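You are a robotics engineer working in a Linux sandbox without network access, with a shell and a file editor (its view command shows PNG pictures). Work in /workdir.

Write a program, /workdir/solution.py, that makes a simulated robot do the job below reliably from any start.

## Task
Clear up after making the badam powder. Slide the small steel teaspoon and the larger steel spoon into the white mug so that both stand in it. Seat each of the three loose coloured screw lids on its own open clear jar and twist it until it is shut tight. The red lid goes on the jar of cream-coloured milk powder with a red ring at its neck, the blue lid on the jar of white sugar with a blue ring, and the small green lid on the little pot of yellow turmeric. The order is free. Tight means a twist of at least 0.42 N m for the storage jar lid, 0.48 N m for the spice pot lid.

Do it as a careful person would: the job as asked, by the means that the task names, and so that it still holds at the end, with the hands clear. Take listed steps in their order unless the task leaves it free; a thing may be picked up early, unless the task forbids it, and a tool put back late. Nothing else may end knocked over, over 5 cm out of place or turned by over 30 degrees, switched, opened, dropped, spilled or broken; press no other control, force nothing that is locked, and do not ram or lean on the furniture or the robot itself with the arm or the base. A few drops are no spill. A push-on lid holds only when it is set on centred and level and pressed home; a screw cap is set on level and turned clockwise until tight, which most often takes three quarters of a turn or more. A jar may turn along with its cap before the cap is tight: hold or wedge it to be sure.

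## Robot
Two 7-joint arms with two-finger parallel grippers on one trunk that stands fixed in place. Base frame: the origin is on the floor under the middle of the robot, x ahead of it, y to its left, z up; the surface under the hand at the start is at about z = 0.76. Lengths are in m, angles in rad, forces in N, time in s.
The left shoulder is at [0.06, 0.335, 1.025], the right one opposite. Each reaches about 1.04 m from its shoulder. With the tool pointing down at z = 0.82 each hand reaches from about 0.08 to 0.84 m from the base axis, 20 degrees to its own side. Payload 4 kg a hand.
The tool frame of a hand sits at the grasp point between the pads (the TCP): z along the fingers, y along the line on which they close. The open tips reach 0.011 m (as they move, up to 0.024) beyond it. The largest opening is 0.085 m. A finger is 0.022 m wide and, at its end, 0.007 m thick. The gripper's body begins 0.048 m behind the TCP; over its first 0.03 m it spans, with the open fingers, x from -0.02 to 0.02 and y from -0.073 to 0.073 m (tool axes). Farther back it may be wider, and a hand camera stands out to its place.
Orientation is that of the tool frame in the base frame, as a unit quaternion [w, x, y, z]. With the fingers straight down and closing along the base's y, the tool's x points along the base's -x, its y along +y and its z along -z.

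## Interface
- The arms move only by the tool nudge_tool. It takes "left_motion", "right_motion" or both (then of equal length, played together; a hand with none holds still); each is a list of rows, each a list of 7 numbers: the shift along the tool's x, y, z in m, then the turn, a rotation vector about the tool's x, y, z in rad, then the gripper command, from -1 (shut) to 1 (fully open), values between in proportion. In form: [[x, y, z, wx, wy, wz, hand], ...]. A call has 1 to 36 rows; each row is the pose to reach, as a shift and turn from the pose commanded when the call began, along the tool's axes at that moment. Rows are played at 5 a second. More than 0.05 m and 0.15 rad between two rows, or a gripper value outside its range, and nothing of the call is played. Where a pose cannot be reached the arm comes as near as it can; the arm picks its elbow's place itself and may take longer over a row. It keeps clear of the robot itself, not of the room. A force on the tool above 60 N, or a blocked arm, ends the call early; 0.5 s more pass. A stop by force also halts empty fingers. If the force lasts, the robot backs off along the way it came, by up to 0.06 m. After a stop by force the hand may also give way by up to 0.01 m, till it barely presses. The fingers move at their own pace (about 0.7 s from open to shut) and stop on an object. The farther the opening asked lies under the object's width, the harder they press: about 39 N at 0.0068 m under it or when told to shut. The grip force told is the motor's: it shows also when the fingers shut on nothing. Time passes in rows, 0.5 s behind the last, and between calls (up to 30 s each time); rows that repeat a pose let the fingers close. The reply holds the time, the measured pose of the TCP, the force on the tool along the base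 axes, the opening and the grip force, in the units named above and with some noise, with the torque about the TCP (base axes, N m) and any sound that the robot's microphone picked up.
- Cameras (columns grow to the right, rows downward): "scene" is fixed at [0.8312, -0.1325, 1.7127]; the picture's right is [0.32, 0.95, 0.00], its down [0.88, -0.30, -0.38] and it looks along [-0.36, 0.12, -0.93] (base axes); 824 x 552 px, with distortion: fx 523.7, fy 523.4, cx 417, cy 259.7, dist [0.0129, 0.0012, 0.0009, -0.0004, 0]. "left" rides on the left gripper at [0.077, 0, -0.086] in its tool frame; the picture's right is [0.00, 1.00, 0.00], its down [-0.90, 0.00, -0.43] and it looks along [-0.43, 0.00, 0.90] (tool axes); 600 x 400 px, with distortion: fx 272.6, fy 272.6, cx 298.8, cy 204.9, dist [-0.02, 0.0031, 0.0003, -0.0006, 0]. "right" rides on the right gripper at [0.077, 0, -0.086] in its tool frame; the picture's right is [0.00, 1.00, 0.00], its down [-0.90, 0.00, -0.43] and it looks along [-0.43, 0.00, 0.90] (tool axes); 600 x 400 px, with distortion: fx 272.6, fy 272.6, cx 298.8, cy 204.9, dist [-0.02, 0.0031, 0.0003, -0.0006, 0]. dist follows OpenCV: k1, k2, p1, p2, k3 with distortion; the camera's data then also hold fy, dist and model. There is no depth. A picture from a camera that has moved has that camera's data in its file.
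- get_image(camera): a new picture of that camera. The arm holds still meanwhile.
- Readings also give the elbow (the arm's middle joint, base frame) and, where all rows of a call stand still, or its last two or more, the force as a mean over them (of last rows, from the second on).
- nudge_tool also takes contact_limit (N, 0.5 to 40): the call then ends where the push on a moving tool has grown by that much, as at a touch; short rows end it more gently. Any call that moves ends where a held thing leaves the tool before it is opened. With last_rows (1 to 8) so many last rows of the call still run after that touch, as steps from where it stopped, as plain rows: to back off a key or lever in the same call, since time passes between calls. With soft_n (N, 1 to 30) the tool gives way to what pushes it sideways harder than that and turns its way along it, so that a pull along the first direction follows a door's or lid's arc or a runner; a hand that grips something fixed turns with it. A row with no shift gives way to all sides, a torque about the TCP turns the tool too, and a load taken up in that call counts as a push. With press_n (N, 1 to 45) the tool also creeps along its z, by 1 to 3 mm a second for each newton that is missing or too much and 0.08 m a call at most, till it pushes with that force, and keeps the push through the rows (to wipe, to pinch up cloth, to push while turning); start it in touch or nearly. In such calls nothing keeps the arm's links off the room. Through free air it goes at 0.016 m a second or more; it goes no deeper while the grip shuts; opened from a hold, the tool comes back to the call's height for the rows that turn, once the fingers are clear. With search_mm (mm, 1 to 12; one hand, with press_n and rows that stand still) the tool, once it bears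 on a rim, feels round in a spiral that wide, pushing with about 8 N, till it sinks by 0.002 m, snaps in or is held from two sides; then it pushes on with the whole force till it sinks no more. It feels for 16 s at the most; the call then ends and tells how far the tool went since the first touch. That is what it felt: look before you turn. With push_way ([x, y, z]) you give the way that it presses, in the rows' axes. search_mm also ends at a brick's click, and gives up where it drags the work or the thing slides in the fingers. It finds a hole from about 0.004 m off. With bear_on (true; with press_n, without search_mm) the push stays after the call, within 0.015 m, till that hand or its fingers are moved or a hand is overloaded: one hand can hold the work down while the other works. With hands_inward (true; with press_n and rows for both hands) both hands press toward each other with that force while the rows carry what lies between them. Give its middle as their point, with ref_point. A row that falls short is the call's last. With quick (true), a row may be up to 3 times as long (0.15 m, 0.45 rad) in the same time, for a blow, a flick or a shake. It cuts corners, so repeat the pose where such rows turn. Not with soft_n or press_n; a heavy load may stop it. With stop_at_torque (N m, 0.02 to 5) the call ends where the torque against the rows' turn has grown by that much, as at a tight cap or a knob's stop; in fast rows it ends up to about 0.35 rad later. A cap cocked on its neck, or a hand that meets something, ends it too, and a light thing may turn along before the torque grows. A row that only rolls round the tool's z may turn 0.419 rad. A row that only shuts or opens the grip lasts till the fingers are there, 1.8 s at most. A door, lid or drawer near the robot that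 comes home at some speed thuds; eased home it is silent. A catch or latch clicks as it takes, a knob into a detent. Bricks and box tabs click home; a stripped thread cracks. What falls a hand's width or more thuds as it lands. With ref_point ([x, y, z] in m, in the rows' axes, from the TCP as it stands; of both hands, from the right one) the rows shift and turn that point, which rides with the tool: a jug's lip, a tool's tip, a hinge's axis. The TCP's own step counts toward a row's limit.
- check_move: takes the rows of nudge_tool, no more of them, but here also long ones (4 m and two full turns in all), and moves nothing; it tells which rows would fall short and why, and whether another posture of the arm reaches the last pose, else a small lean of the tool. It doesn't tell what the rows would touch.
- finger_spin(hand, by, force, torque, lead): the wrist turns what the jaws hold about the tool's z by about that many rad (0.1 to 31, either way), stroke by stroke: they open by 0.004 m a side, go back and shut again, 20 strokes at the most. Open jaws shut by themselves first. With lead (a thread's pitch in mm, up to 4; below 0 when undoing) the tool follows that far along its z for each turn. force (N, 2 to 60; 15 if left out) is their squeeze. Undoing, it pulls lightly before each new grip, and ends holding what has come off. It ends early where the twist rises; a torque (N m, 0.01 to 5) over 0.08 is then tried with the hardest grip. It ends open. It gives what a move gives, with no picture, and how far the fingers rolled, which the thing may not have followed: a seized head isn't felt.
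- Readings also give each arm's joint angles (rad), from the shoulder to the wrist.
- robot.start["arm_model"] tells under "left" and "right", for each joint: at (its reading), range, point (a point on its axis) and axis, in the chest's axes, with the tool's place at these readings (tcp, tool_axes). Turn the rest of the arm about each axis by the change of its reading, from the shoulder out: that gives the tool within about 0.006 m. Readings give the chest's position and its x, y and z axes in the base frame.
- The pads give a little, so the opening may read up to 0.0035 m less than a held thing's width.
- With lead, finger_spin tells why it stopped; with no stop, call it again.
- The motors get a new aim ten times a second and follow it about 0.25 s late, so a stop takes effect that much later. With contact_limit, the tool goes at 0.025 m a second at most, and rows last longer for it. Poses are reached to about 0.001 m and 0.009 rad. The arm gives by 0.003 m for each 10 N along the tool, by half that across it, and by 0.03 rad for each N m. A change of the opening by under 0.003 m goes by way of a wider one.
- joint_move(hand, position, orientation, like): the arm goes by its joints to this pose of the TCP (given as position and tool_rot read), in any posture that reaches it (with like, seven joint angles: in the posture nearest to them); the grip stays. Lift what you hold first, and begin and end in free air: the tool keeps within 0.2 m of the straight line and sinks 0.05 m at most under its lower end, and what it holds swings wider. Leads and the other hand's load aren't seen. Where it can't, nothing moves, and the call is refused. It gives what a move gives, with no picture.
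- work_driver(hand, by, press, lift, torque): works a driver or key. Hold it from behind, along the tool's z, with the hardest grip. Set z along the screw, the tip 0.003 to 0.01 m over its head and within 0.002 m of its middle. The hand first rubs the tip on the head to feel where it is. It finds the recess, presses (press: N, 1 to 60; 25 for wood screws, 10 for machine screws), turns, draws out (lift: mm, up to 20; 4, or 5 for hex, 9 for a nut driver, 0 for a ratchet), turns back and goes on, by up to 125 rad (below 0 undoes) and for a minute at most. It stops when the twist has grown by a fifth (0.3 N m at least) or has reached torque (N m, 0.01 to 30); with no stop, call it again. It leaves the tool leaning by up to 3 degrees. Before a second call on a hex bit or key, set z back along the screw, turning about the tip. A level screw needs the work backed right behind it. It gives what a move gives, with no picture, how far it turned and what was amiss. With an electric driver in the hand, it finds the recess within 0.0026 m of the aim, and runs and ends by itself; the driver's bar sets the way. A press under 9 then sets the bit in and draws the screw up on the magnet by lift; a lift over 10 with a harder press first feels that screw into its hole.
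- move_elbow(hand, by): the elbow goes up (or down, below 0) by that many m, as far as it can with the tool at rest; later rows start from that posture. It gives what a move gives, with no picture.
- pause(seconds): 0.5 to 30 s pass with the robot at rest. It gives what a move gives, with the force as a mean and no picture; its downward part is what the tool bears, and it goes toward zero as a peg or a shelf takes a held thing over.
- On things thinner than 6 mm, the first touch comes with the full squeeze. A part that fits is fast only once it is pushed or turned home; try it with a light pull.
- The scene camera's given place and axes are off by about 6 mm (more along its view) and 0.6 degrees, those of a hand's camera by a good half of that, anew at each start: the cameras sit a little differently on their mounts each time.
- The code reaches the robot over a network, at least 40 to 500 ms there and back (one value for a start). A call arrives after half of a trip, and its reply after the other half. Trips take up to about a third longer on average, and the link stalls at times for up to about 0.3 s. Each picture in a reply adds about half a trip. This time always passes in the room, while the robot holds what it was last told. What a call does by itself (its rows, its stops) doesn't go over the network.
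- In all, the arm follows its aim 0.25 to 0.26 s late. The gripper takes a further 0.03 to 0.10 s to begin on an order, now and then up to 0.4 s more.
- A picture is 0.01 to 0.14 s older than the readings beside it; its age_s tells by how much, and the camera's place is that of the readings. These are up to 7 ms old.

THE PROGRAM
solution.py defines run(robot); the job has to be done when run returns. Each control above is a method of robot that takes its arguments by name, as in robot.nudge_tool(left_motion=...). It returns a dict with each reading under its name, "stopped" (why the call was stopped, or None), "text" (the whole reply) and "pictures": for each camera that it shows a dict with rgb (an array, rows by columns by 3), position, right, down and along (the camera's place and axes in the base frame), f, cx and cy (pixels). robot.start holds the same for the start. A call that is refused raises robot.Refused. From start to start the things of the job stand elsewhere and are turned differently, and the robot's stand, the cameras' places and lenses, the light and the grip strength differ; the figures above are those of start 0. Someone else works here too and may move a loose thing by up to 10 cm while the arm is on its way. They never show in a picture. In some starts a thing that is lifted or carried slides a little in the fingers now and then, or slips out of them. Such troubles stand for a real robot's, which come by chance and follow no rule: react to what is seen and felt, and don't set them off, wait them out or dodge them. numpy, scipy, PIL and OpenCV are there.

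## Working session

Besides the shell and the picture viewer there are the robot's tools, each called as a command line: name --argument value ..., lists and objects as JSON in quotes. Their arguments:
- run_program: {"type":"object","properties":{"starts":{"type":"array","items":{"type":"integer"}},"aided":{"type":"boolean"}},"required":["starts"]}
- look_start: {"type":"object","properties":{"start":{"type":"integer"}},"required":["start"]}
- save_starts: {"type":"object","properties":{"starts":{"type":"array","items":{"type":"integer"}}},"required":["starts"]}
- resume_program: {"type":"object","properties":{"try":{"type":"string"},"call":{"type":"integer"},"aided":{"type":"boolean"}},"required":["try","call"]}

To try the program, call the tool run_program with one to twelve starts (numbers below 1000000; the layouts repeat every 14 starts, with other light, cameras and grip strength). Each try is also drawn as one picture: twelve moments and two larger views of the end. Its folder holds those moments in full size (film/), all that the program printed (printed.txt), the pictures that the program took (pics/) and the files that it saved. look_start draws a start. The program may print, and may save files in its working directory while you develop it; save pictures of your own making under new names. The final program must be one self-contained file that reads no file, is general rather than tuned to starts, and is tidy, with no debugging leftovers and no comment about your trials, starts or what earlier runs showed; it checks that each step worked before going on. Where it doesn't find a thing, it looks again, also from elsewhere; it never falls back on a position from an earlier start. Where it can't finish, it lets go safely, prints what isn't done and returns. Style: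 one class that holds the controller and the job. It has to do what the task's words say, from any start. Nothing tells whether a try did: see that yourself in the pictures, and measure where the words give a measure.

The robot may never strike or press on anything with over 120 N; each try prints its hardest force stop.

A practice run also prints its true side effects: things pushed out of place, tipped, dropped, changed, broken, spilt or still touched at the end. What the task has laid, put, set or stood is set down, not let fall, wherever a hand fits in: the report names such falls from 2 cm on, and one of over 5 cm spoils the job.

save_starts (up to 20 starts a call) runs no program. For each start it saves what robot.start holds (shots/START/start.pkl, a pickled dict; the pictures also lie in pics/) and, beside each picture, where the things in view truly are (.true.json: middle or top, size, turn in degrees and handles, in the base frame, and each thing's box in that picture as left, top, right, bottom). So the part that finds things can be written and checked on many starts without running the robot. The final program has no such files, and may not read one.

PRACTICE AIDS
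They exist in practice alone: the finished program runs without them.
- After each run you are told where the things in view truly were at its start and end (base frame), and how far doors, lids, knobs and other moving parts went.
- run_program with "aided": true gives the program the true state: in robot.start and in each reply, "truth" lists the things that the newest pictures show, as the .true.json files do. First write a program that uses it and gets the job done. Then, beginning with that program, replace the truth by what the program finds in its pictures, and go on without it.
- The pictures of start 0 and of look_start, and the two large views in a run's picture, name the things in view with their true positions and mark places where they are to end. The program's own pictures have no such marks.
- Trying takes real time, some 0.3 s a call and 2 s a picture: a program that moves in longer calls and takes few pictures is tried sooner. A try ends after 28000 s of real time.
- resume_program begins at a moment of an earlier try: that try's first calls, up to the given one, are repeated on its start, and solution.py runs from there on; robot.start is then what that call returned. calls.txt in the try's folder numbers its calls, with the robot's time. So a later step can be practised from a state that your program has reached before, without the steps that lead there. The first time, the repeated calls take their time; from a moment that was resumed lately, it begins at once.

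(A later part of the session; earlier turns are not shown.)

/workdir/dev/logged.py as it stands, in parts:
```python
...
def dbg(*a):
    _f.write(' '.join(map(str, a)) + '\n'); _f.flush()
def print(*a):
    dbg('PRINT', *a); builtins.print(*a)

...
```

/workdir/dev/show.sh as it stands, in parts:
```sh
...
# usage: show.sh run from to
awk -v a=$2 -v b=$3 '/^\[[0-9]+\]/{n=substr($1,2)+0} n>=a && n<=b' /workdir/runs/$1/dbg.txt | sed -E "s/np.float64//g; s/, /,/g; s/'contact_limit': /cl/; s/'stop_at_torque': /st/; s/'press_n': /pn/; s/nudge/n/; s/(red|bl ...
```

run_program --starts '[14,1,2,5,6,7,8,9,10,11,12,13]' --aided true

```text
start 14: the program ran to its end; ended at 565 s after 295 calls; force stops 0; side effects: none; picture: runs/022_start14/film.png
truly, at the start (base frame, m): teaspoon middle [0.587, -0.018, 0.767], turned -84.0 degrees; mug top [0.878, 0.071, 0.767], turned 170.0 degrees; spoon middle [0.484, 0.117, 0.769], turned -168.0 degrees; storage jar middle [0.67, 0.0, 0.821], turned -90.0 degrees; storage jar middle [0.68, 0.2, 0.821], turned -90.0 degrees; spice pot middle [0.645, -0.185, 0.804], turned 155.0 degrees; storage jar lid middle [0.5, -0.12, 0.767], turned -90.0 degrees; spice pot lid middle [0.55, -0.27, 0.767], turned -90.0 degrees; storage jar lid middle [0.53, 0.3, 0.767], turned -90.0 degrees
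truly, at the end (base frame, m): teaspoon middle [0.893, 0.056, 0.83], turned 174.0 degrees; mug top [0.878, 0.071, 0.767], turned 170.0 degrees; spoon middle [0.908, 0.071, 0.845], turned 159.0 degrees; storage jar middle [0.665, 0.004, 0.821], turned -91.0 degrees; storage jar middle [0.678, 0.195, 0.821], turned -113.0 degrees; spice pot middle [0.646, -0.18, 0.804], turned 152.0 degrees
truly, parts that move: kitchen scale tare button slides from 0 (shut) to 2 (open) mm: -0 at the start, -0 to -0 on the way, -0 at the end; dial turns from 0 (shut) to 355 (open) degrees: 0 at the start, 0 to 0 on the way, 0 at the end; mixer speed dial turns from 0 (shut) to 120 (open) degrees: 0 at the start, 0 to 0 on the way, 0 at the end; mixer pulse button slides from 0 (shut) to 4 (open) mm: -0 at the start, -0 to -0 on the way, -0 at the end

start 1: the program ran to its end; ended at 582 s after 273 calls; force stops 0; side effects: none; picture: runs/022_start1/film.png
truly, at the start (base frame, m): teaspoon middle [0.476, -0.055, 0.767], turned 87.0 degrees; mug top [0.859, 0.166, 0.767], turned 19.0 degrees; spoon middle [0.481, 0.276, 0.769], turned 79.0 degrees; storage jar middle [0.72, 0.05, 0.821], turned -90.0 degrees; storage jar middle [0.73, 0.25, 0.821], turned -90.0 degrees; spice pot middle [0.689, -0.115, 0.804], turned 107.0 degrees; storage jar lid middle [0.55, -0.07, 0.767], turned -90.0 degrees; spice pot lid middle [0.6, -0.22, 0.767], turned -90.0 degrees; storage jar lid middle [0.58, 0.35, 0.767], turned -90.0 degrees
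truly, at the end (base frame, m): teaspoon middle [0.872, 0.159, 0.826], turned -162.0 degrees; mug top [0.859, 0.165, 0.767], turned 19.0 degrees; spoon middle [0.896, 0.174, 0.855], turned 179.0 degrees; storage jar middle [0.722, 0.053, 0.821], turned -91.0 degrees; storage jar middle [0.729, 0.253, 0.821], turned -90.0 degrees; spice pot middle [0.69, -0.109, 0.804], turned 97.0 degrees
truly, parts that move: kitchen scale tare button slides from 0 (shut) to 2 (open) mm: -0 at the start, -0 to -0 on the way, -0 at the end; dial turns from 0 (shut) to 355 (open) degrees: 0 at the start, 0 to 0 on the way, 0 at the end; mixer speed dial turns from 0 (shut) to 120 (open) degrees: 0 at the start, 0 to 0 on the way, 0 at the end; mixer pulse button slides from 0 (shut) to 4 (open) mm: -0 at the start, -0 to -0 on the way, -0 at the end; mixer motor coupler turns from 0 (shut) to 360 (open) degrees: -0 at the start, -0 to -0 on the way, -0 at the end

start 2: the program ran to its end; ended at 511 s after 272 calls; force stops 0; side effects: none; picture: runs/022_start2/film.png
truly, at the start (base frame, m): teaspoon middle [0.386, -0.063, 0.767], turned -22.0 degrees; mug top [0.88, -0.057, 0.767], turned 21.0 degrees; spoon middle [0.43, 0.083, 0.769], turned 143.0 degrees; storage jar middle [0.62, -0.05, 0.821], turned -90.0 degrees; storage jar middle [0.63, 0.15, 0.821], turned -90.0 degrees; spice pot middle [0.676, -0.224, 0.804], turned -12.0 degrees; storage jar lid middle [0.45, -0.17, 0.767], turned -90.0 degrees; spice pot lid middle [0.5, -0.32, 0.767], turned -90.0 degrees; storage jar lid middle [0.48, 0.25, 0.767], turned -90.0 degrees; big grinder jar lid middle [0.671, -0.396, 0.78], turned -70.0 degrees
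truly, at the end (base frame, m): teaspoon middle [0.895, -0.073, 0.83], turned 169.0 degrees; mug top [0.88, -0.057, 0.767], turned 21.0 degrees; spoon middle [0.91, -0.062, 0.845], turned 150.0 degrees; storage jar middle [0.619, -0.043, 0.821], turned -100.0 degrees; storage jar middle [0.624, 0.149, 0.821], turned -86.0 degrees; spice pot middle [0.68, -0.219, 0.804], turned -16.0 degrees
truly, parts that move: kitchen scale tare button slides from 0 (shut) to 2 (open) mm: -0 at the start, -0 to -0 on the way, -0 at the end; dial turns from 0 (shut) to 355 (open) degrees: 0 at the start, 0 to 0 on the way, 0 at the end; mixer speed dial turns from 0 (shut) to 120 (open) degrees: 0 at the start, 0 to 0 on the way, 0 at the end; mixer pulse button slides from 0 (shut) to 4 (open) mm: -0 at the start, -0 to -0 on the way, -0 at the end

start 5: the program ran to its end; ended at 556 s after 289 calls; force stops 0; side effects: none; picture: runs/022_start5/film.png
truly, at the start (base frame, m): teaspoon middle [0.447, 0.034, 0.767], turned -179.0 degrees; mug top [0.93, 0.022, 0.767], turned -120.0 degrees; spoon middle [0.514, 0.182, 0.769], turned 176.0 degrees; storage jar middle [0.67, 0.0, 0.821], turned -90.0 degrees; storage jar middle [0.68, 0.2, 0.821], turned -90.0 degrees; spice pot middle [0.738, -0.188, 0.804], turned -9.0 degrees; storage jar lid middle [0.5, -0.12, 0.767], turned -90.0 degrees; spice pot lid middle [0.55, -0.27, 0.767], turned -90.0 degrees; storage jar lid middle [0.53, 0.3, 0.767], turned -90.0 degrees; big grinder jar lid middle [0.721, -0.346, 0.78], turned -70.0 degrees
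truly, at the end (base frame, m): teaspoon middle [0.938, 0.014, 0.825], turned 170.0 degrees; mug top [0.93, 0.022, 0.767], turned -120.0 degrees; spoon middle [0.961, 0.023, 0.846], turned 159.0 degrees; storage jar middle [0.669, 0.004, 0.821], turned -91.0 degrees; storage jar middle [0.678, 0.203, 0.821], turned -84.0 degrees; spice pot middle [0.74, -0.183, 0.804], turned -17.0 degrees
truly, parts that move: kitchen scale tare button slides from 0 (shut) to 2 (open) mm: -0 at the start, -0 to -0 on the way, -0 at the end; dial turns from 0 (shut) to 355 (open) degrees: 0 at the start, 0 to 0 on the way, 0 at the end; mixer speed dial turns from 0 (shut) to 120 (open) degrees: 0 at the start, 0 to 0 on the way, 0 at the end; mixer pulse button slides from 0 (shut) to 4 (open) mm: -0 at the start, -0 to -0 on the way, -0 at the end; mixer motor coupler turns from 0 (shut) to 360 (open) degrees: -0 at the start, -0 to -0 on the way, -0 at the end
Setback: the spoon is not to be seen where it was.

start 6: the program ran to its end; ended at 771 s after 396 calls; force stops 0; side effects: none; picture: runs/022_start6/film.png
truly, at the start (base frame, m): teaspoon middle [0.414, 0.022, 0.767], turned 117.0 degrees; mug top [0.927, 0.244, 0.767], turned -78.0 degrees; spoon middle [0.383, 0.276, 0.769], turned 81.0 degrees; storage jar middle [0.62, 0.0, 0.821], turned -90.0 degrees; storage jar middle [0.63, 0.2, 0.821], turned -90.0 degrees; spice pot middle [0.558, -0.171, 0.804], turned 162.0 degrees; storage jar lid middle [0.48, 0.3, 0.767], turned -90.0 degrees; storage jar lid middle [0.45, -0.12, 0.767], turned -90.0 degrees; spice pot lid middle [0.5, -0.27, 0.767], turned -90.0 degrees; big grinder jar lid middle [0.671, -0.346, 0.78], turned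 -70.0 degrees
truly, at the end (base frame, m): teaspoon middle [0.938, 0.233, 0.826], turned 179.0 degrees; spoon middle [0.961, 0.24, 0.856], turned 171.0 degrees; storage jar middle [0.617, 0.01, 0.821], turned -87.0 degrees; storage jar middle [0.631, 0.203, 0.821], turned -85.0 degrees; spice pot middle [0.563, -0.161, 0.804], turned 160.0 degrees; spice pot lid middle [0.563, -0.161, 0.844], turned 9.0 degrees; storage jar lid middle [0.631, 0.203, 0.879], turned 15.0 degrees
truly, parts that move: dial turns from 0 (shut) to 355 (open) degrees: 0 at the start, 0 to 0 on the way, 0 at the end; kitchen scale tare button slides from 0 (shut) to 2 (open) mm: -0 at the start, -0 to -0 on the way, -0 at the end; mixer speed dial turns from 0 (shut) to 120 (open) degrees: 0 at the start, 0 to 0 on the way, 0 at the end
Setback: the left hand stopped short: None.
While clearing the hands: the left hand stopped short: None.
Setback: the left arm stopped on its way: stopped (left hand): the held thing left the tool; the commanded pose is now the measured one.
Setback: the spoon is not to be seen where it was.
Setback: the spoon is not to be seen where it was.

start 7: the program ran to its end; ended at 561 s after 271 calls; force stops 0; side effects: none; picture: runs/022_start7/film.png
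truly, at the start (base frame, m): teaspoon middle [0.469, 0.084, 0.767], turned 106.0 degrees; mug top [0.906, 0.189, 0.767], turned 154.0 degrees; spoon middle [0.5, 0.2, 0.769], turned 0.0 degrees; storage jar middle [0.67, 0.05, 0.821], turned -90.0 degrees; storage jar middle [0.68, 0.25, 0.821], turned -90.0 degrees; spice pot middle [0.662, -0.135, 0.804], turned 25.0 degrees; storage jar lid middle [0.5, -0.07, 0.767], turned -90.0 degrees; spice pot lid middle [0.55, -0.22, 0.767], turned -90.0 degrees; storage jar lid middle [0.53, 0.35, 0.767], turned -90.0 degrees; big grinder jar lid middle [0.721, -0.296, 0.78], turned -70.0 degrees
truly, at the end (base frame, m): teaspoon middle [0.925, 0.173, 0.831], turned -159.0 degrees; mug top [0.906, 0.189, 0.767], turned 154.0 degrees; spoon middle [0.935, 0.19, 0.844], turned 168.0 degrees; storage jar middle [0.673, 0.053, 0.821], turned -92.0 degrees; storage jar middle [0.678, 0.258, 0.821], turned -87.0 degrees; spice pot middle [0.668, -0.126, 0.804], turned 24.0 degrees
truly, parts that move: kitchen scale tare button slides from 0 (shut) to 2 (open) mm: -0 at the start, -0 to -0 on the way, -0 at the end; dial turns from 0 (shut) to 355 (open) degrees: 0 at the start, 0 to 0 on the way, 0 at the end; mixer speed dial turns from 0 (shut) to 120 (open) degrees: 0 at the start, 0 to 0 on the way, 0 at the end

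start 8: the program ran to its end; ended at 530 s after 274 calls; force stops 0; side effects: none; picture: runs/022_start8/film.png
truly, at the start (base frame, m): teaspoon middle [0.414, 0.218, 0.767], turned -175.0 degrees; mug top [0.838, 0.169, 0.767], turned 152.0 degrees; spoon middle [0.385, 0.051, 0.769], turned -49.0 degrees; storage jar middle [0.62, 0.0, 0.821], turned -90.0 degrees; storage jar middle [0.63, 0.2, 0.821], turned -90.0 degrees; spice pot middle [0.559, -0.173, 0.804], turned 162.0 degrees; storage jar lid middle [0.48, 0.3, 0.767], turned -90.0 degrees; storage jar lid middle [0.45, -0.12, 0.767], turned -90.0 degrees; spice pot lid middle [0.5, -0.27, 0.767], turned -90.0 degrees; mug middle [0.822, 0.177, 0.807], turned 152.0 degrees; big grinder jar lid middle [0.671, -0.346, 0.78], turned -70.0 degrees
truly, at the end (base frame, m): teaspoon middle [0.85, 0.152, 0.829], turned -180.0 degrees; spoon middle [0.868, 0.17, 0.844], turned 162.0 degrees; storage jar middle [0.622, 0.003, 0.821], turned -92.0 degrees; storage jar middle [0.627, 0.204, 0.821], turned -85.0 degrees; spice pot middle [0.557, -0.167, 0.804], turned 146.0 degrees; spice pot lid middle [0.557, -0.167, 0.844], turned -5.0 degrees; storage jar lid middle [0.627, 0.204, 0.879], turned 16.0 degrees
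truly, parts that move: dial turns from 0 (shut) to 355 (open) degrees: 0 at the start, 0 to 0 on the way, 0 at the end; kitchen scale tare button slides from 0 (shut) to 2 (open) mm: -0 at the start, -0 to -0 on the way, -0 at the end; mixer speed dial turns from 0 (shut) to 120 (open) degrees: 0 at the start, 0 to 0 on the way, 0 at the end

start 9: the program ran to its end; ended at 623 s after 265 calls; force stops 0; side effects: none; picture: runs/022_start9/film.png
truly, at the start (base frame, m): teaspoon middle [0.534, -0.008, 0.767], turned -75.0 degrees; mug top [0.809, 0.028, 0.767], turned -121.0 degrees; spoon middle [0.524, 0.139, 0.769], turned -21.0 degrees; storage jar middle [0.67, -0.05, 0.821], turned -90.0 degrees; storage jar middle [0.68, 0.15, 0.821], turned -90.0 degrees; spice pot middle [0.725, -0.226, 0.804], turned -126.0 degrees; storage jar lid middle [0.53, 0.25, 0.767], turned -90.0 degrees; spice pot lid middle [0.55, -0.32, 0.767], turned -90.0 degrees; storage jar lid middle [0.5, -0.17, 0.767], turned -90.0 degrees; big grinder jar lid middle [0.721, -0.396, 0.78], turned -70.0 degrees; mug middle [0.8, 0.012, 0.807], turned -121.0 degrees
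truly, at the end (base frame, m): teaspoon middle [0.818, 0.01, 0.829], turned 175.0 degrees; mug top [0.809, 0.028, 0.767], turned -122.0 degrees; spoon middle [0.834, 0.048, 0.846], turned -163.0 degrees; storage jar middle [0.667, -0.045, 0.821], turned -92.0 degrees; storage jar middle [0.679, 0.151, 0.821], turned -87.0 degrees; spice pot middle [0.729, -0.217, 0.804], turned -129.0 degrees
truly, parts that move: kitchen scale tare button slides from 0 (shut) to 2 (open) mm: -0 at the start, -0 to -0 on the way, -0 at the end; dial turns from 0 (shut) to 355 (open) degrees: 0 at the start, 0 to 0 on the way, 0 at the end; mixer speed dial turns from 0 (shut) to 120 (open) degrees: 0 at the start, 0 to 0 on the way, 0 at the end; mixer pulse button slides from 0 (shut) to 4 (open) mm: -0 at the start, -0 to -0 on the way, -0 at the end; mixer motor coupler turns from 0 (shut) to 360 (open) degrees: -0 at the start, -0 to -0 on the way, -0 at the end

start 10: the program ran to its end; ended at 564 s after 260 calls; force stops 0; side effects: none; picture: runs/022_start10/film.png
truly, at the start (base frame, m): teaspoon middle [0.516, 0.042, 0.767], turned -16.0 degrees; mug top [0.914, 0.176, 0.767], turned 131.0 degrees; spoon middle [0.461, 0.149, 0.769], turned 6.0 degrees; storage jar middle [0.67, 0.05, 0.821], turned -90.0 degrees; storage jar middle [0.68, 0.25, 0.821], turned -90.0 degrees; spice pot middle [0.723, -0.146, 0.804], turned 101.0 degrees; storage jar lid middle [0.5, -0.07, 0.767], turned -90.0 degrees; spice pot lid middle [0.55, -0.22, 0.767], turned -90.0 degrees; storage jar lid middle [0.53, 0.35, 0.767], turned -90.0 degrees; big grinder jar lid middle [0.721, -0.296, 0.78], turned -70.0 degrees
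truly, at the end (base frame, m): teaspoon middle [0.921, 0.163, 0.826], turned 166.0 degrees; mug top [0.914, 0.176, 0.767], turned 131.0 degrees; spoon middle [0.946, 0.175, 0.847], turned 163.0 degrees; storage jar middle [0.671, 0.055, 0.821], turned -91.0 degrees; storage jar middle [0.678, 0.255, 0.821], turned -84.0 degrees; spice pot middle [0.727, -0.138, 0.804], turned 98.0 degrees
truly, parts that move: kitchen scale tare button slides from 0 (shut) to 2 (open) mm: -0 at the start, -0 to -0 on the way, -0 at the end; dial turns from 0 (shut) to 355 (open) degrees: 0 at the start, 0 to 0 on the way, 0 at the end; mixer speed dial turns from 0 (shut) to 120 (open) degrees: 0 at the start, 0 to 0 on the way, 0 at the end; mixer pulse button slides from 0 (shut) to 4 (open) mm: -0 at the start, -0 to -0 on the way, -0 at the end

start 11: the program ran to its end; ended at 571 s after 267 calls; force stops 0; side effects: none; picture: runs/022_start11/film.png
truly, at the start (base frame, m): teaspoon middle [0.414, 0.007, 0.767], turned 23.0 degrees; mug top [0.735, 0.179, 0.767], turned -75.0 degrees; spoon middle [0.411, 0.103, 0.769], turned 176.0 degrees; storage jar middle [0.62, 0.0, 0.821], turned -90.0 degrees; storage jar middle [0.63, 0.2, 0.821], turned -90.0 degrees; spice pot middle [0.678, -0.183, 0.804], turned -56.0 degrees; storage jar lid middle [0.45, -0.12, 0.767], turned -90.0 degrees; spice pot lid middle [0.5, -0.27, 0.767], turned -90.0 degrees; storage jar lid middle [0.48, 0.3, 0.767], turned -90.0 degrees; big grinder jar lid middle [0.671, -0.346, 0.78], turned -70.0 degrees; mug middle [0.74, 0.162, 0.807], turned -75.0 degrees
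truly, at the end (base frame, m): teaspoon middle [0.752, 0.193, 0.829], turned -87.0 degrees; mug top [0.735, 0.179, 0.767], turned -75.0 degrees; spoon middle [0.755, 0.197, 0.843], turned -145.0 degrees; storage jar middle [0.623, 0.001, 0.821], turned -90.0 degrees; storage jar middle [0.628, 0.201, 0.821], turned -87.0 degrees; spice pot middle [0.681, -0.178, 0.804], turned -59.0 degrees; storage jar lid middle [0.628, 0.201, 0.879], turned 11.0 degrees; dial middle [0.67, -0.525, 0.808], turned to 0.0 degrees (shut 0.0, open 355.0)
truly, parts that move: dial turns from 0 (shut) to 355 (open) degrees: 0 at the start, 0 to 0 on the way, 0 at the end; kitchen scale tare button slides from 0 (shut) to 2 (open) mm: -0 at the start, -0 to -0 on the way, -0 at the end; mixer speed dial turns from 0 (shut) to 120 (open) degrees: 0 at the start, 0 to 0 on the way, 0 at the end; mixer pulse button slides from 0 (shut) to 4 (open) mm: -0 at the start, -0 to -0 on the way, -0 at the end; mixer motor coupler turns from 0 (shut) to 360 (open) degrees: -0 at the start, -0 to -0 on the way, -0 at the end

start 12: the program ran to its end; ended at 584 s after 328 calls; force stops 0; side effects: none; picture: runs/022_start12/film.png
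truly, at the start (base frame, m): teaspoon middle [0.552, 0.059, 0.767], turned 89.0 degrees; mug top [0.899, 0.042, 0.767], turned 16.0 degrees; spoon middle [0.529, 0.171, 0.769], turned 2.0 degrees; storage jar middle [0.72, 0.05, 0.821], turned -90.0 degrees; storage jar middle [0.73, 0.25, 0.821], turned -90.0 degrees; spice pot middle [0.784, -0.147, 0.804], turned -2.0 degrees; storage jar lid middle [0.55, -0.07, 0.767], turned -90.0 degrees; spice pot lid middle [0.6, -0.22, 0.767], turned -90.0 degrees; storage jar lid middle [0.58, 0.35, 0.767], turned -90.0 degrees
truly, at the end (base frame, m): teaspoon middle [0.9, 0.02, 0.829], turned 149.0 degrees; mug top [0.899, 0.042, 0.767], turned 16.0 degrees; spoon middle [0.925, 0.03, 0.844], turned 138.0 degrees; storage jar middle [0.723, 0.052, 0.821], turned -90.0 degrees; storage jar middle [0.731, 0.254, 0.821], turned -88.0 degrees; spice pot middle [0.786, -0.145, 0.804], turned -6.0 degrees
truly, parts that move: kitchen scale tare button slides from 0 (shut) to 2 (open) mm: -0 at the start, -0 to -0 on the way, -0 at the end; dial turns from 0 (shut) to 355 (open) degrees: 0 at the start, 0 to 0 on the way, 0 at the end; mixer speed dial turns from 0 (shut) to 120 (open) degrees: 0 at the start, 0 to 0 on the way, 0 at the end; mixer pulse button slides from 0 (shut) to 4 (open) mm: -0 at the start, -0 to -0 on the way, -0 at the end

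start 13: the program ran to its end; ended at 613 s after 319 calls; force stops 0; side effects: none; picture: runs/022_start13/film.png
truly, at the start (base frame, m): teaspoon middle [0.429, -0.019, 0.767], turned -59.0 degrees; mug top [0.981, 0.165, 0.767], turned 144.0 degrees; spoon middle [0.453, 0.14, 0.769], turned -168.0 degrees; storage jar middle [0.67, -0.05, 0.821], turned -90.0 degrees; storage jar middle [0.68, 0.15, 0.821], turned -90.0 degrees; spice pot middle [0.745, -0.233, 0.804], turned -127.0 degrees; storage jar lid middle [0.53, 0.25, 0.767], turned -90.0 degrees; storage jar lid middle [0.5, -0.17, 0.767], turned -90.0 degrees; spice pot lid middle [0.55, -0.32, 0.767], turned -90.0 degrees
truly, at the end (base frame, m): teaspoon middle [1.002, 0.149, 0.833], turned 170.0 degrees; mug top [0.981, 0.165, 0.767], turned 145.0 degrees; spoon middle [1.009, 0.172, 0.845], turned 172.0 degrees; storage jar middle [0.668, -0.045, 0.821], turned -92.0 degrees; storage jar middle [0.682, 0.155, 0.821], turned -91.0 degrees; spice pot middle [0.747, -0.227, 0.804], turned -132.0 degrees
truly, parts that move: kitchen scale tare button slides from 0 (shut) to 2 (open) mm: -0 at the start, -0 to -0 on the way, -0 at the end; dial turns from 0 (shut) to 355 (open) degrees: 0 at the start, 0 to 0 on the way, 0 at the end; mixer speed dial turns from 0 (shut) to 120 (open) degrees: 0 at the start, 0 to 0 on the way, 0 at the end; mixer pulse button slides from 0 (shut) to 4 (open) mm: -0 at the start, -0 to -0 on the way, -0 at the end; mixer motor coupler turns from 0 (shut) to 360 (open) degrees: -0 at the start, -0 to -0 on the way, -0 at the end
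Setback: the right hand stopped short: stopped in row 7 (right hand): the held thing left the tool; the commanded pose is now the measured one.
Setback: the left arm stopped on its way: stopped (left hand): the held thing left the tool; the commanded pose is now the measured one.
Setback: the left hand stopped short: stopped in row 7 (left hand): the held thing left the tool; the commanded pose is now the measured one.
```

```bash
cd /workdir && ls runs | tail -14 && cat > dev/summ.py <<'E'
import sys, re, glob, pickle, numpy as np
for d in sorted(glob.glob(f'/workdir/runs/{sys.argv[1]}_start*'), key=lambda s: int(s.split('start')[-1])):
    L = open(d + '/dbg.txt').read().split('\n')
    print('=====', d.split('/')[-1], L[-2])
    cur = None; tq = []; yaw = {}
    for l in L:
        if l.startswith('=== jar'): cur = l.split()[-1]; tq = []; yaw = {}
        elif l.startswith('=== spoon'): cur = None
        if cur and l.startswith('['):
            m = re.search(r'T=\[[^,]*, [^,]*, ([^\]]*)\]', l)
            if m and 'oF' in l and 'press' not in l: tq.append(float(m.group(1)))
            for k in ('lid', 'jar'):
                m = re.search(cur + ' ' + k + r' \[([^\]]*)\] y([-\d.]+) t([-\d.]+)', l)
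                if m: yaw[k] = (float(m.group(2)), m.group(1), m.group(3)); yaw.setdefault(k + '0', float(m.group(2)))
        if l.startswith('=== DONE') and cur:
            s = f'  {cur:6} maxT {sorted(tq)[-3:]}'
            if 'lid' in yaw and 'jar' in yaw: s += f" rel {(yaw['lid'][0]-yaw['jar'][0])%360:.0f} jarturn {(yaw['jar'][0]-yaw['jar0']+180)%360-180:.0f} lid [{yaw['lid'][1]}] t{yaw['lid'][2]}"
            print(s); cur = None
        if l.startswith(('PRINT', 'REFUSED')) or 'STOP' in l or 'thud' in l or 'crack' in l:
            print('   ', re.sub(r'F=.*?o=', 'o=', l)[:260])
E
python3 dev/summ.py 022
```

```text
020_start3
021_start4
022_start1
022_start10
022_start11
022_start12
022_start13
022_start14
022_start2
022_start5
022_start6
022_start7
022_start8
022_start9
===== 022_start1 cpu 27.853958995
  red    maxT [0.39, 0.54, 0.59] rel 102 jarturn -1 lid [0.722, 0.053, 0.879] t0
  blue   maxT [0.55, 0.59, 0.67] rel 137 jarturn 0 lid [0.729, 0.253, 0.879] t0
  green  maxT [0.44, 0.49, 0.65] rel 266 jarturn -10 lid [0.69, -0.109, 0.844] t0
===== 022_start2 cpu 27.833522708
  red    maxT [0.49, 0.56, 0.6] rel 102 jarturn -10 lid [0.619, -0.043, 0.879] t0
  blue   maxT [0.52, 0.57, 0.62] rel 99 jarturn 4 lid [0.624, 0.149, 0.879] t0
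  green  maxT [0.51, 0.57, 0.62] rel 23 jarturn -4 lid [0.68, -0.219, 0.844] t0
===== 022_start5 cpu 35.21582697
  red    maxT [0.52, 0.55, 0.65] rel 95 jarturn -1 lid [0.669, 0.004, 0.879] t0
  blue   maxT [0.52, 0.55, 0.59] rel 100 jarturn 6 lid [0.678, 0.203, 0.879] t0
    PRINT Setback: the spoon is not to be seen where it was.
  green  maxT [0.55, 0.58, 0.7] rel 19 jarturn -8 lid [0.74, -0.183, 0.844] t0
===== 022_start6 cpu 41.918280667
  red    maxT [0.52, 0.57, 0.61] rel 102 jarturn 3 lid [0.617, 0.01, 0.879] t0
    PRINT Setback: the left hand stopped short: None.
    PRINT While clearing the hands: the left hand stopped short: None.
    [234] 457.9 joint l p=[0.6268 0.2282 1.0166] y=-0.67 pi=0.48 o=0.0 g=34.7  dq=0.76 | spoon [0.519, 0.219, 0.769] y113.0 t4 in[-185.   73.  183.] | mug [0.927, 0.244, 0.767] y-78.0 t0 STOP stopped (left hand): the held thing left the tool; the commanded pose is
    PRINT Setback: the left arm stopped on its way: stopped (left hand): the held thing left the tool; the commanded pose is now the measured one.
  green  maxT [0.53, 0.6, 0.68] rel 209 jarturn -2 lid [0.563, -0.161, 0.844] t0
  blue   maxT [0.54, 0.55, 0.63] rel 100 jarturn 1 lid [0.631, 0.203, 0.879] t0
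    PRINT Setback: the spoon is not to be seen where it was.
    PRINT Setback: the spoon is not to be seen where it was.
===== 022_start7 cpu 24.964891434
  red    maxT [0.53, 0.56, 0.58] rel 102 jarturn -2 lid [0.673, 0.053, 0.879] t0
  blue   maxT [0.51, 0.6, 0.61] rel 101 jarturn 3 lid [0.678, 0.258, 0.879] t0
  green  maxT [0.04, 0.4, 0.63] rel 347 jarturn -1 lid [0.668, -0.126, 0.844] t0
===== 022_start8 cpu 28.126484617
  red    maxT [0.53, 0.56, 0.6] rel 100 jarturn -2 lid [0.622, 0.003, 0.879] t0
  blue   maxT [0.56, 0.59, 0.59] rel 101 jarturn 5 lid [0.627, 0.204, 0.879] t0
  green  maxT [0.59, 0.62, 0.69] rel 209 jarturn -16 lid [0.557, -0.167, 0.844] t0
===== 022_start9 cpu 28.336859173
  red    maxT [0.45, 0.54, 0.54] rel 103 jarturn -2 lid [0.667, -0.045, 0.879] t0
  blue   maxT [0.6, 0.62, 0.62] rel 98 jarturn 3 lid [0.679, 0.151, 0.879] t0
  green  maxT [0.02, 0.4, 0.64] rel 139 jarturn -3 lid [0.729, -0.217, 0.844] t0
===== 022_start10 cpu 26.05192527
  red    maxT [0.56, 0.6, 0.65] rel 98 jarturn -1 lid [0.671, 0.055, 0.879] t0
  blue   maxT [0.51, 0.53, 0.62] rel 104 jarturn 6 lid [0.678, 0.255, 0.879] t0
  green  maxT [0.46, 0.57, 0.65] rel 271 jarturn -3 lid [0.727, -0.138, 0.844] t0
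===== 022_start11 cpu 27.993832641
  red    maxT [0.5, 0.54, 0.59] rel 100 jarturn 0 lid [0.623, 0.001, 0.879] t0
  blue   maxT [0.54, 0.61, 0.61] rel 98 jarturn 3 lid [0.628, 0.201, 0.879] t0
  green  maxT [0.47, 0.57, 0.64] rel 69 jarturn -3 lid [0.681, -0.178, 0.844] t0
===== 022_start12 cpu 31.155115516
  red    maxT [0.53, 0.56, 0.59] rel 102 jarturn 0 lid [0.723, 0.052, 0.879] t0
  blue   maxT [0.49, 0.54, 0.65] rel 99 jarturn 2 lid [0.731, 0.254, 0.879] t0
  green  maxT [0.49, 0.56, 0.63] rel 301 jarturn -4 lid [0.786, -0.145, 0.844] t0
===== 022_start13 cpu 37.223158138
    [37] 83.4 nudge r p=[ 0.5005 -0.1687  0.9226] y=1.79 pi=0.00 o=0.0 g=25.6  | red lid [0.522, -0.157, 0.767] y-69.0 t0 in[  7.  24. 156.] | red jar [0.67, -0.05, 0.821] y-90.0 t0 STOP stopped in row 7 (right hand): the held thing left the tool; the commanded po
    PRINT Setback: the right hand stopped short: stopped in row 7 (right hand): the held thing left the tool; the commanded pose is now the measured one.
  blue   maxT [0.51, 0.56, 0.61] rel 98 jarturn -1 lid [0.682, 0.155, 0.879] t0
    [120] 238.3 joint l p=[0.4982 0.0257 0.9998] y=1.62 pi=0.16 o=0.0 g=23.6  dq=2.24 | teaspoon [0.457, -0.002, 0.768] y-104.0 t176 in[-62. -42. 225.] | mug [0.981, 0.165, 0.767] y144.0 t0 STOP stopped (left hand): the held thing left the tool; the commanded pose
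    PRINT Setback: the left arm stopped on its way: stopped (left hand): the held thing left the tool; the commanded pose is now the measured one.
  green  maxT [0.5, 0.58, 0.71] rel 135 jarturn -5 lid [0.747, -0.227, 0.844] t0
  red    maxT [0.48, 0.54, 0.64] rel 122 jarturn -2 lid [0.668, -0.045, 0.879] t0
    [285] 535.2 nudge l p=[0.4684 0.0472 0.9407] y=1.34 pi=-0.01 o=0.0 g=26.2  | teaspoon [0.457, 0.014, 0.768] y-101.0 t176 in[-34.  -6. 173.] | mug [0.981, 0.165, 0.767] y144.0 t0 STOP stopped in row 7 (left hand): the held thing left the tool; the commanded pos
    PRINT Setback: the left hand stopped short: stopped in row 7 (left hand): the held thing left the tool; the commanded pose is now the measured one.
===== 022_start14 cpu 31.313632342
  red    maxT [0.5, 0.56, 0.62] rel 103 jarturn -1 lid [0.665, 0.004, 0.879] t0
  blue   maxT [0.41, 0.49, 0.6] rel 99 jarturn -23 lid [0.678, 0.195, 0.879] t0
  green  maxT [0.59, 0.61, 0.7] rel 215 jarturn -3 lid [0.646, -0.18, 0.844] t0
```

```bash
cd /workdir && grep -n "===\|PRINT" runs/022_start6/dbg.txt | head -40; grep -n -B14 -A22 "Setback: the left hand stopped short: None" runs/022_start6/dbg.txt | sed -E "s/np.float64//g; s/, /,/g" | cut -c1-250
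```

```text
59:=== jar red
128:=== DONE red
141:=== jar blue
242:PRINT Setback: the left hand stopped short: None.
248:PRINT While clearing the hands: the left hand stopped short: None.
260:=== spoon teaspoon
291:=== DONE teaspoon
299:=== spoon spoon
321:PRINT Setback: the left arm stopped on its way: stopped (left hand): the held thing left the tool; the commanded pose is now the measured one.
331:=== jar green
395:=== DONE green
405:=== jar blue
453:=== DONE blue
463:=== spoon spoon
486:PRINT Setback: the spoon is not to be seen where it was.
496:=== spoon spoon
504:PRINT Setback: the spoon is not to be seen where it was.
514:=== spoon spoon
545:=== DONE spoon
228-[168] 332.1 nudge l p=[0.6259 0.2005 0.8858] y=2.80 pi=-0.01 F=[7.3,6.3,0.0] T=[0.36,-0.09,0.08] o=0.0802 g=42.3  oF=[-7.9,-6.0,2.6] oT=-0.09 oo=0.0855 | blue lid [0.627,0.201,0.881] y105.0 t2 | blue jar [0.628,0.202,0.823] y-85.0 t2
229-[169] 333.5 nudge l p=[0.6259 0.2002 0.8858] y=2.80 pi=-0.01 F=[7.7,7.8,0.3] T=[0.33,-0.12,0.06] o=0.0802 g=42.3  oF=[-8.3,-7.5,2.6] oT=-0.02 oo=0.0855 | blue lid [0.627,0.2,0.881] y105.0 t2 | blue jar [0.628,0.201,0.823] y-85.0 t2
230-[170] 335.3 nudge l p=[0.6257 0.1998 0.8857] y=2.68 pi=-0.00 F=[8.7,8.1,0.3] T=[0.38,-0.11,0.07] o=0.0802 g=42.7  oF=[-9.2,-7.5,3.0] oT=-0.03 oo=0.0855 | blue lid [0.626,0.2,0.881] y98.0 t2 | blue jar [0.628,0.201,0.823] y-85.0 t2
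231-[171] 337.1 nudge l p=[0.6256 0.2    0.8855] y=2.56 pi=0.00 F=[10.5,8.5,-0.1] T=[0.42,-0.19,0.09] o=0.0802 g=42.5  oF=[-9.9,-7.5,3.7] oT=-0.06 oo=0.0855 | blue lid [0.626,0.2,0.881] y92.0 t2 | blue jar [0.628,0.201,0.822] y-85.0 t2
232-[172] 338.5 nudge l p=[0.6267 0.2003 0.8857] y=2.56 pi=0.00 F=[7.4,8.0,-0.1] T=[0.37,-0.14,0.02] o=0.0802 g=42.4  oF=[-7.4,-6.2,2.2] oT=-0.04 oo=0.0855 | blue lid [0.627,0.2,0.881] y91.0 t2 | blue jar [0.629,0.201,0.822] y-85.0 t2
233-[173] 340.2 nudge l p=[0.6265 0.2006 0.8858] y=2.43 pi=0.00 F=[7.3,6.3,-0.2] T=[0.45,-0.08,0.08] o=0.0802 g=42.2  oF=[-8.6,-5.8,3.0] oT=-0.1 oo=0.0855 | blue lid [0.627,0.2,0.881] y84.0 t2 | blue jar [0.629,0.201,0.823] y-85.0 t2
234-[174] 342.0 nudge l p=[0.6263 0.2005 0.8855] y=2.32 pi=0.01 F=[8.6,6.1,0.1] T=[0.39,-0.16,0.09] o=0.0802 g=42.3  oF=[-8.8,-6.6,2.9] oT=-0.09 oo=0.0855 | blue lid [0.627,0.2,0.881] y77.0 t1 | blue jar [0.628,0.201,0.822] y-85.0 t1
235-[175] 343.9 nudge l p=[0.626  0.2009 0.8852] y=2.24 pi=0.01 F=[9.9,7.1,-0.7] T=[0.39,-0.23,0.03] o=0.0802 g=42.1  oF=[-8.2,-8.0,2.4] oT=0.0 oo=0.0859 | blue lid [0.626,0.201,0.88] y73.0 t1 | blue jar [0.628,0.201,0.822] y-85.0 t1
236-[176] 345.1 nudge l p=[0.6252 0.2015 0.8849] y=2.24 pi=0.01 F=[10.4,6.0,-0.2] T=[0.31,-0.21,0.12] o=0.0802 g=42.1  oF=[-9.5,-6.5,2.8] oT=0.01 oo=0.0859 | blue lid [0.626,0.201,0.88] y73.0 t1 | blue jar [0.627,0.202,0.822] y-85.0 t1
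237-[177] 346.3 nudge l p=[0.6244 0.2027 0.8851] y=2.24 pi=0.01 F=[11.0,3.8,1.0] T=[0.26,-0.19,0.12] o=0.0802 g=42.4  oF=[-9.7,-6.1,3.0] oT=-0.01 oo=0.0859 | blue lid [0.625,0.202,0.88] y73.0 t1 | blue jar [0.626,0.203,0.822] y-85.0 t1
238-[178] 347.5 nudge l p=[0.6238 0.2039 0.8848] y=2.24 pi=0.00 F=[12.3,4.9,1.8] T=[0.41,-0.2,-0.04] o=0.0802 g=42.7  oF=[-10.9,-4.3,3.1] oT=0.14 oo=0.0859 | blue lid [0.624,0.204,0.88] y73.0 t1 | blue jar [0.625,0.203,0.822] y-85.0 t1
239-[179] 348.7 nudge l p=[0.6249 0.2051 0.8848] y=2.25 pi=0.00 F=[8.7,1.2,2.7] T=[0.26,-0.14,-0.03] o=0.0802 g=42.2  oF=[-7.5,-2.2,1.9] oT=0.11 oo=0.0856 | blue lid [0.625,0.205,0.88] y74.0 t1 | blue jar [0.625,0.204,0.822] y-85.0 t1
240-[180] 349.9 nudge l p=[0.625  0.2059 0.8846] y=2.26 pi=0.00 F=[7.6,-0.7,2.7] T=[0.21,0.0,-0.04] o=0.0802 g=42.4  oF=[-7.3,-0.6,0.9] oT=0.16 oo=0.0856 | blue lid [0.625,0.205,0.88] y74.0 t1 | blue jar [0.625,0.205,0.822] y-85.0 t1
241-[181] 351.6 nudge l p=[0.626  0.2082 0.8849] y=2.26 pi=-0.00 F=[3.0,-5.5,4.3] T=[0.1,0.07,-0.02] o=0.0802 g=42.8  oF=[-3.9,4.0,0.3] oT=0.17 oo=0.0856 | blue lid [0.626,0.208,0.88] y74.0 t1 | blue jar [0.626,0.207,0.822] y-85.0 t1
242:PRINT Setback: the left hand stopped short: None.
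243-[182] 353.5 nudge l p=[0.6246 0.2135 0.8815] y=2.26 pi=0.00 F=[0.3,-0.2,0.3] T=[0.0,0.04,-0.01] o=0.0851 g=0.0  oF=[0.3,-0.2,0.1] oT=0.0 oo=0.0856 | blue lid [0.631,0.203,0.88] y73.0 t1 | blue jar [0.631,0.202,0.822] y-85.0 t1
244-[183] 356.7 nudge r p=[0.486  0.0661 0.9883] y=0.76 pi=0.95 F=[-0.5,-1.1,-1.0] T=[0.02,0.0,0.04] o=0.0848 g=0.2  | blue lid [0.631,0.202,0.88] y73.0 t0 | blue jar [0.631,0.202,0.821] y-86.0 t0
245-[184] 361.9 joint r p=[ 0.3109 -0.4527  1.0601] y=-0.00 pi=0.25 F=[-0.1,0.8,0.2] T=[0.01,-0.01,-0.01] o=0.0848 g=0.0  dq=0.01 | blue lid [0.631,0.202,0.88] y73.0 t0 | blue jar [0.631,0.202,0.821] y-86.0 t0
246-[185] 363.2 nudge l p=[0.6233 0.2133 0.9211] y=2.27 pi=-0.00 F=[-0.7,0.2,0.7] T=[0.02,-0.01,0.05] o=0.0851 g=0.1  | blue lid [0.631,0.202,0.88] y73.0 t0 | blue jar [0.631,0.202,0.821] y-86.0 t0
247-[186] 364.2 nudge l p=[0.6233 0.2134 0.9322] y=2.27 pi=-0.00 F=[0.3,0.7,0.2] T=[-0.01,-0.01,0.01] o=0.0851 g=0.1  | blue lid [0.631,0.202,0.88] y73.0 t0 | blue jar [0.631,0.202,0.821] y-86.0 t0
248-PRINT While clearing the hands: the left hand stopped short: None.
249-[187] picture scene
250-     spot red jar 0.13 err [ 1.6 -1. ] scores [0.96 1.  ]
251-     spot blue jar 0.13 err NONE scores [0.52]
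252-     spot green jar 0.13 err [ 1.  -0.2] scores [1. 1.]
253-     spot green lid 0.13 err [ 0.7 -0.2] scores [1. 1.]
254-     spot mug 0.13 err [ 0.4 -1.2] scores [1. 1.]
255-     spot teaspoon 0.13 err [ 2. -2.] a1 scores [0.65 0.39 0.72]
256-     spot spoon 0.13 err [1. 1.] a2 scores [0.64 0.42 0.69]
257-[188] 367.4 nudge l p=[0.6214 0.2127 0.9507] y=2.28 pi=-0.00 F=[-0.2,0.1,0.0] T=[0.0,0.0,0.01] o=0.0851 g=0.0  | blue lid [0.631,0.202,0.88] y73.0 t0 | blue jar [0.631,0.202,0.821] y-86.0 t0
258-[189] 368.8 nudge l p=[0.6201 0.2114 0.9669] y=2.28 pi=-0.00 F=[0.9,0.4,0.5] T=[0.02,0.0,0.01] o=0.0851 g=0.2  | blue lid [0.631,0.202,0.88] y73.0 t0 | blue jar [0.631,0.202,0.821] y-86.0 t0
259-[190] 376.5 joint l p=[0.3089 0.4526 1.0601] y=0.00 pi=0.25 F=[-0.2,0.4,0.4] T=[-0.01,-0.02,0.0] o=0.0851 g=0.1  dq=0.00 | blue lid [0.631,0.202,0.88] y73.0 t0 | blue jar [0.631,0.202,0.821] y-86.0 t0
260-=== spoon teaspoon
261-[191] 381.4 joint l p=[ 0.4396 -0.0243  1.0099] y=-1.08 pi=0.00 F=[-0.1,-0.7,-0.2] T=[0.0,-0.01,0.01] o=0.0851 g=0.1  dq=0.02 | teaspoon [0.414,0.022,0.767] y117.0 t0 | mug [0.927,0.244,0.767] y-78.0 t0
262-[192] 382.8 nudge l p=[ 0.4387 -0.0246  0.9508] y=-1.08 pi=-0.00 F=[0.9,0.6,0.9] T=[0.02,0.03,-0.04] o=0.0851 g=0.0  | teaspoon [0.414,0.022,0.767] y117.0 t0 | mug [0.927,0.244,0.767] y-78.0 t0
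263-[193] picture left
264-     spot teaspoon 0.13 err [0. 1.] a0 scores [0.64 0.38 0.78]
```

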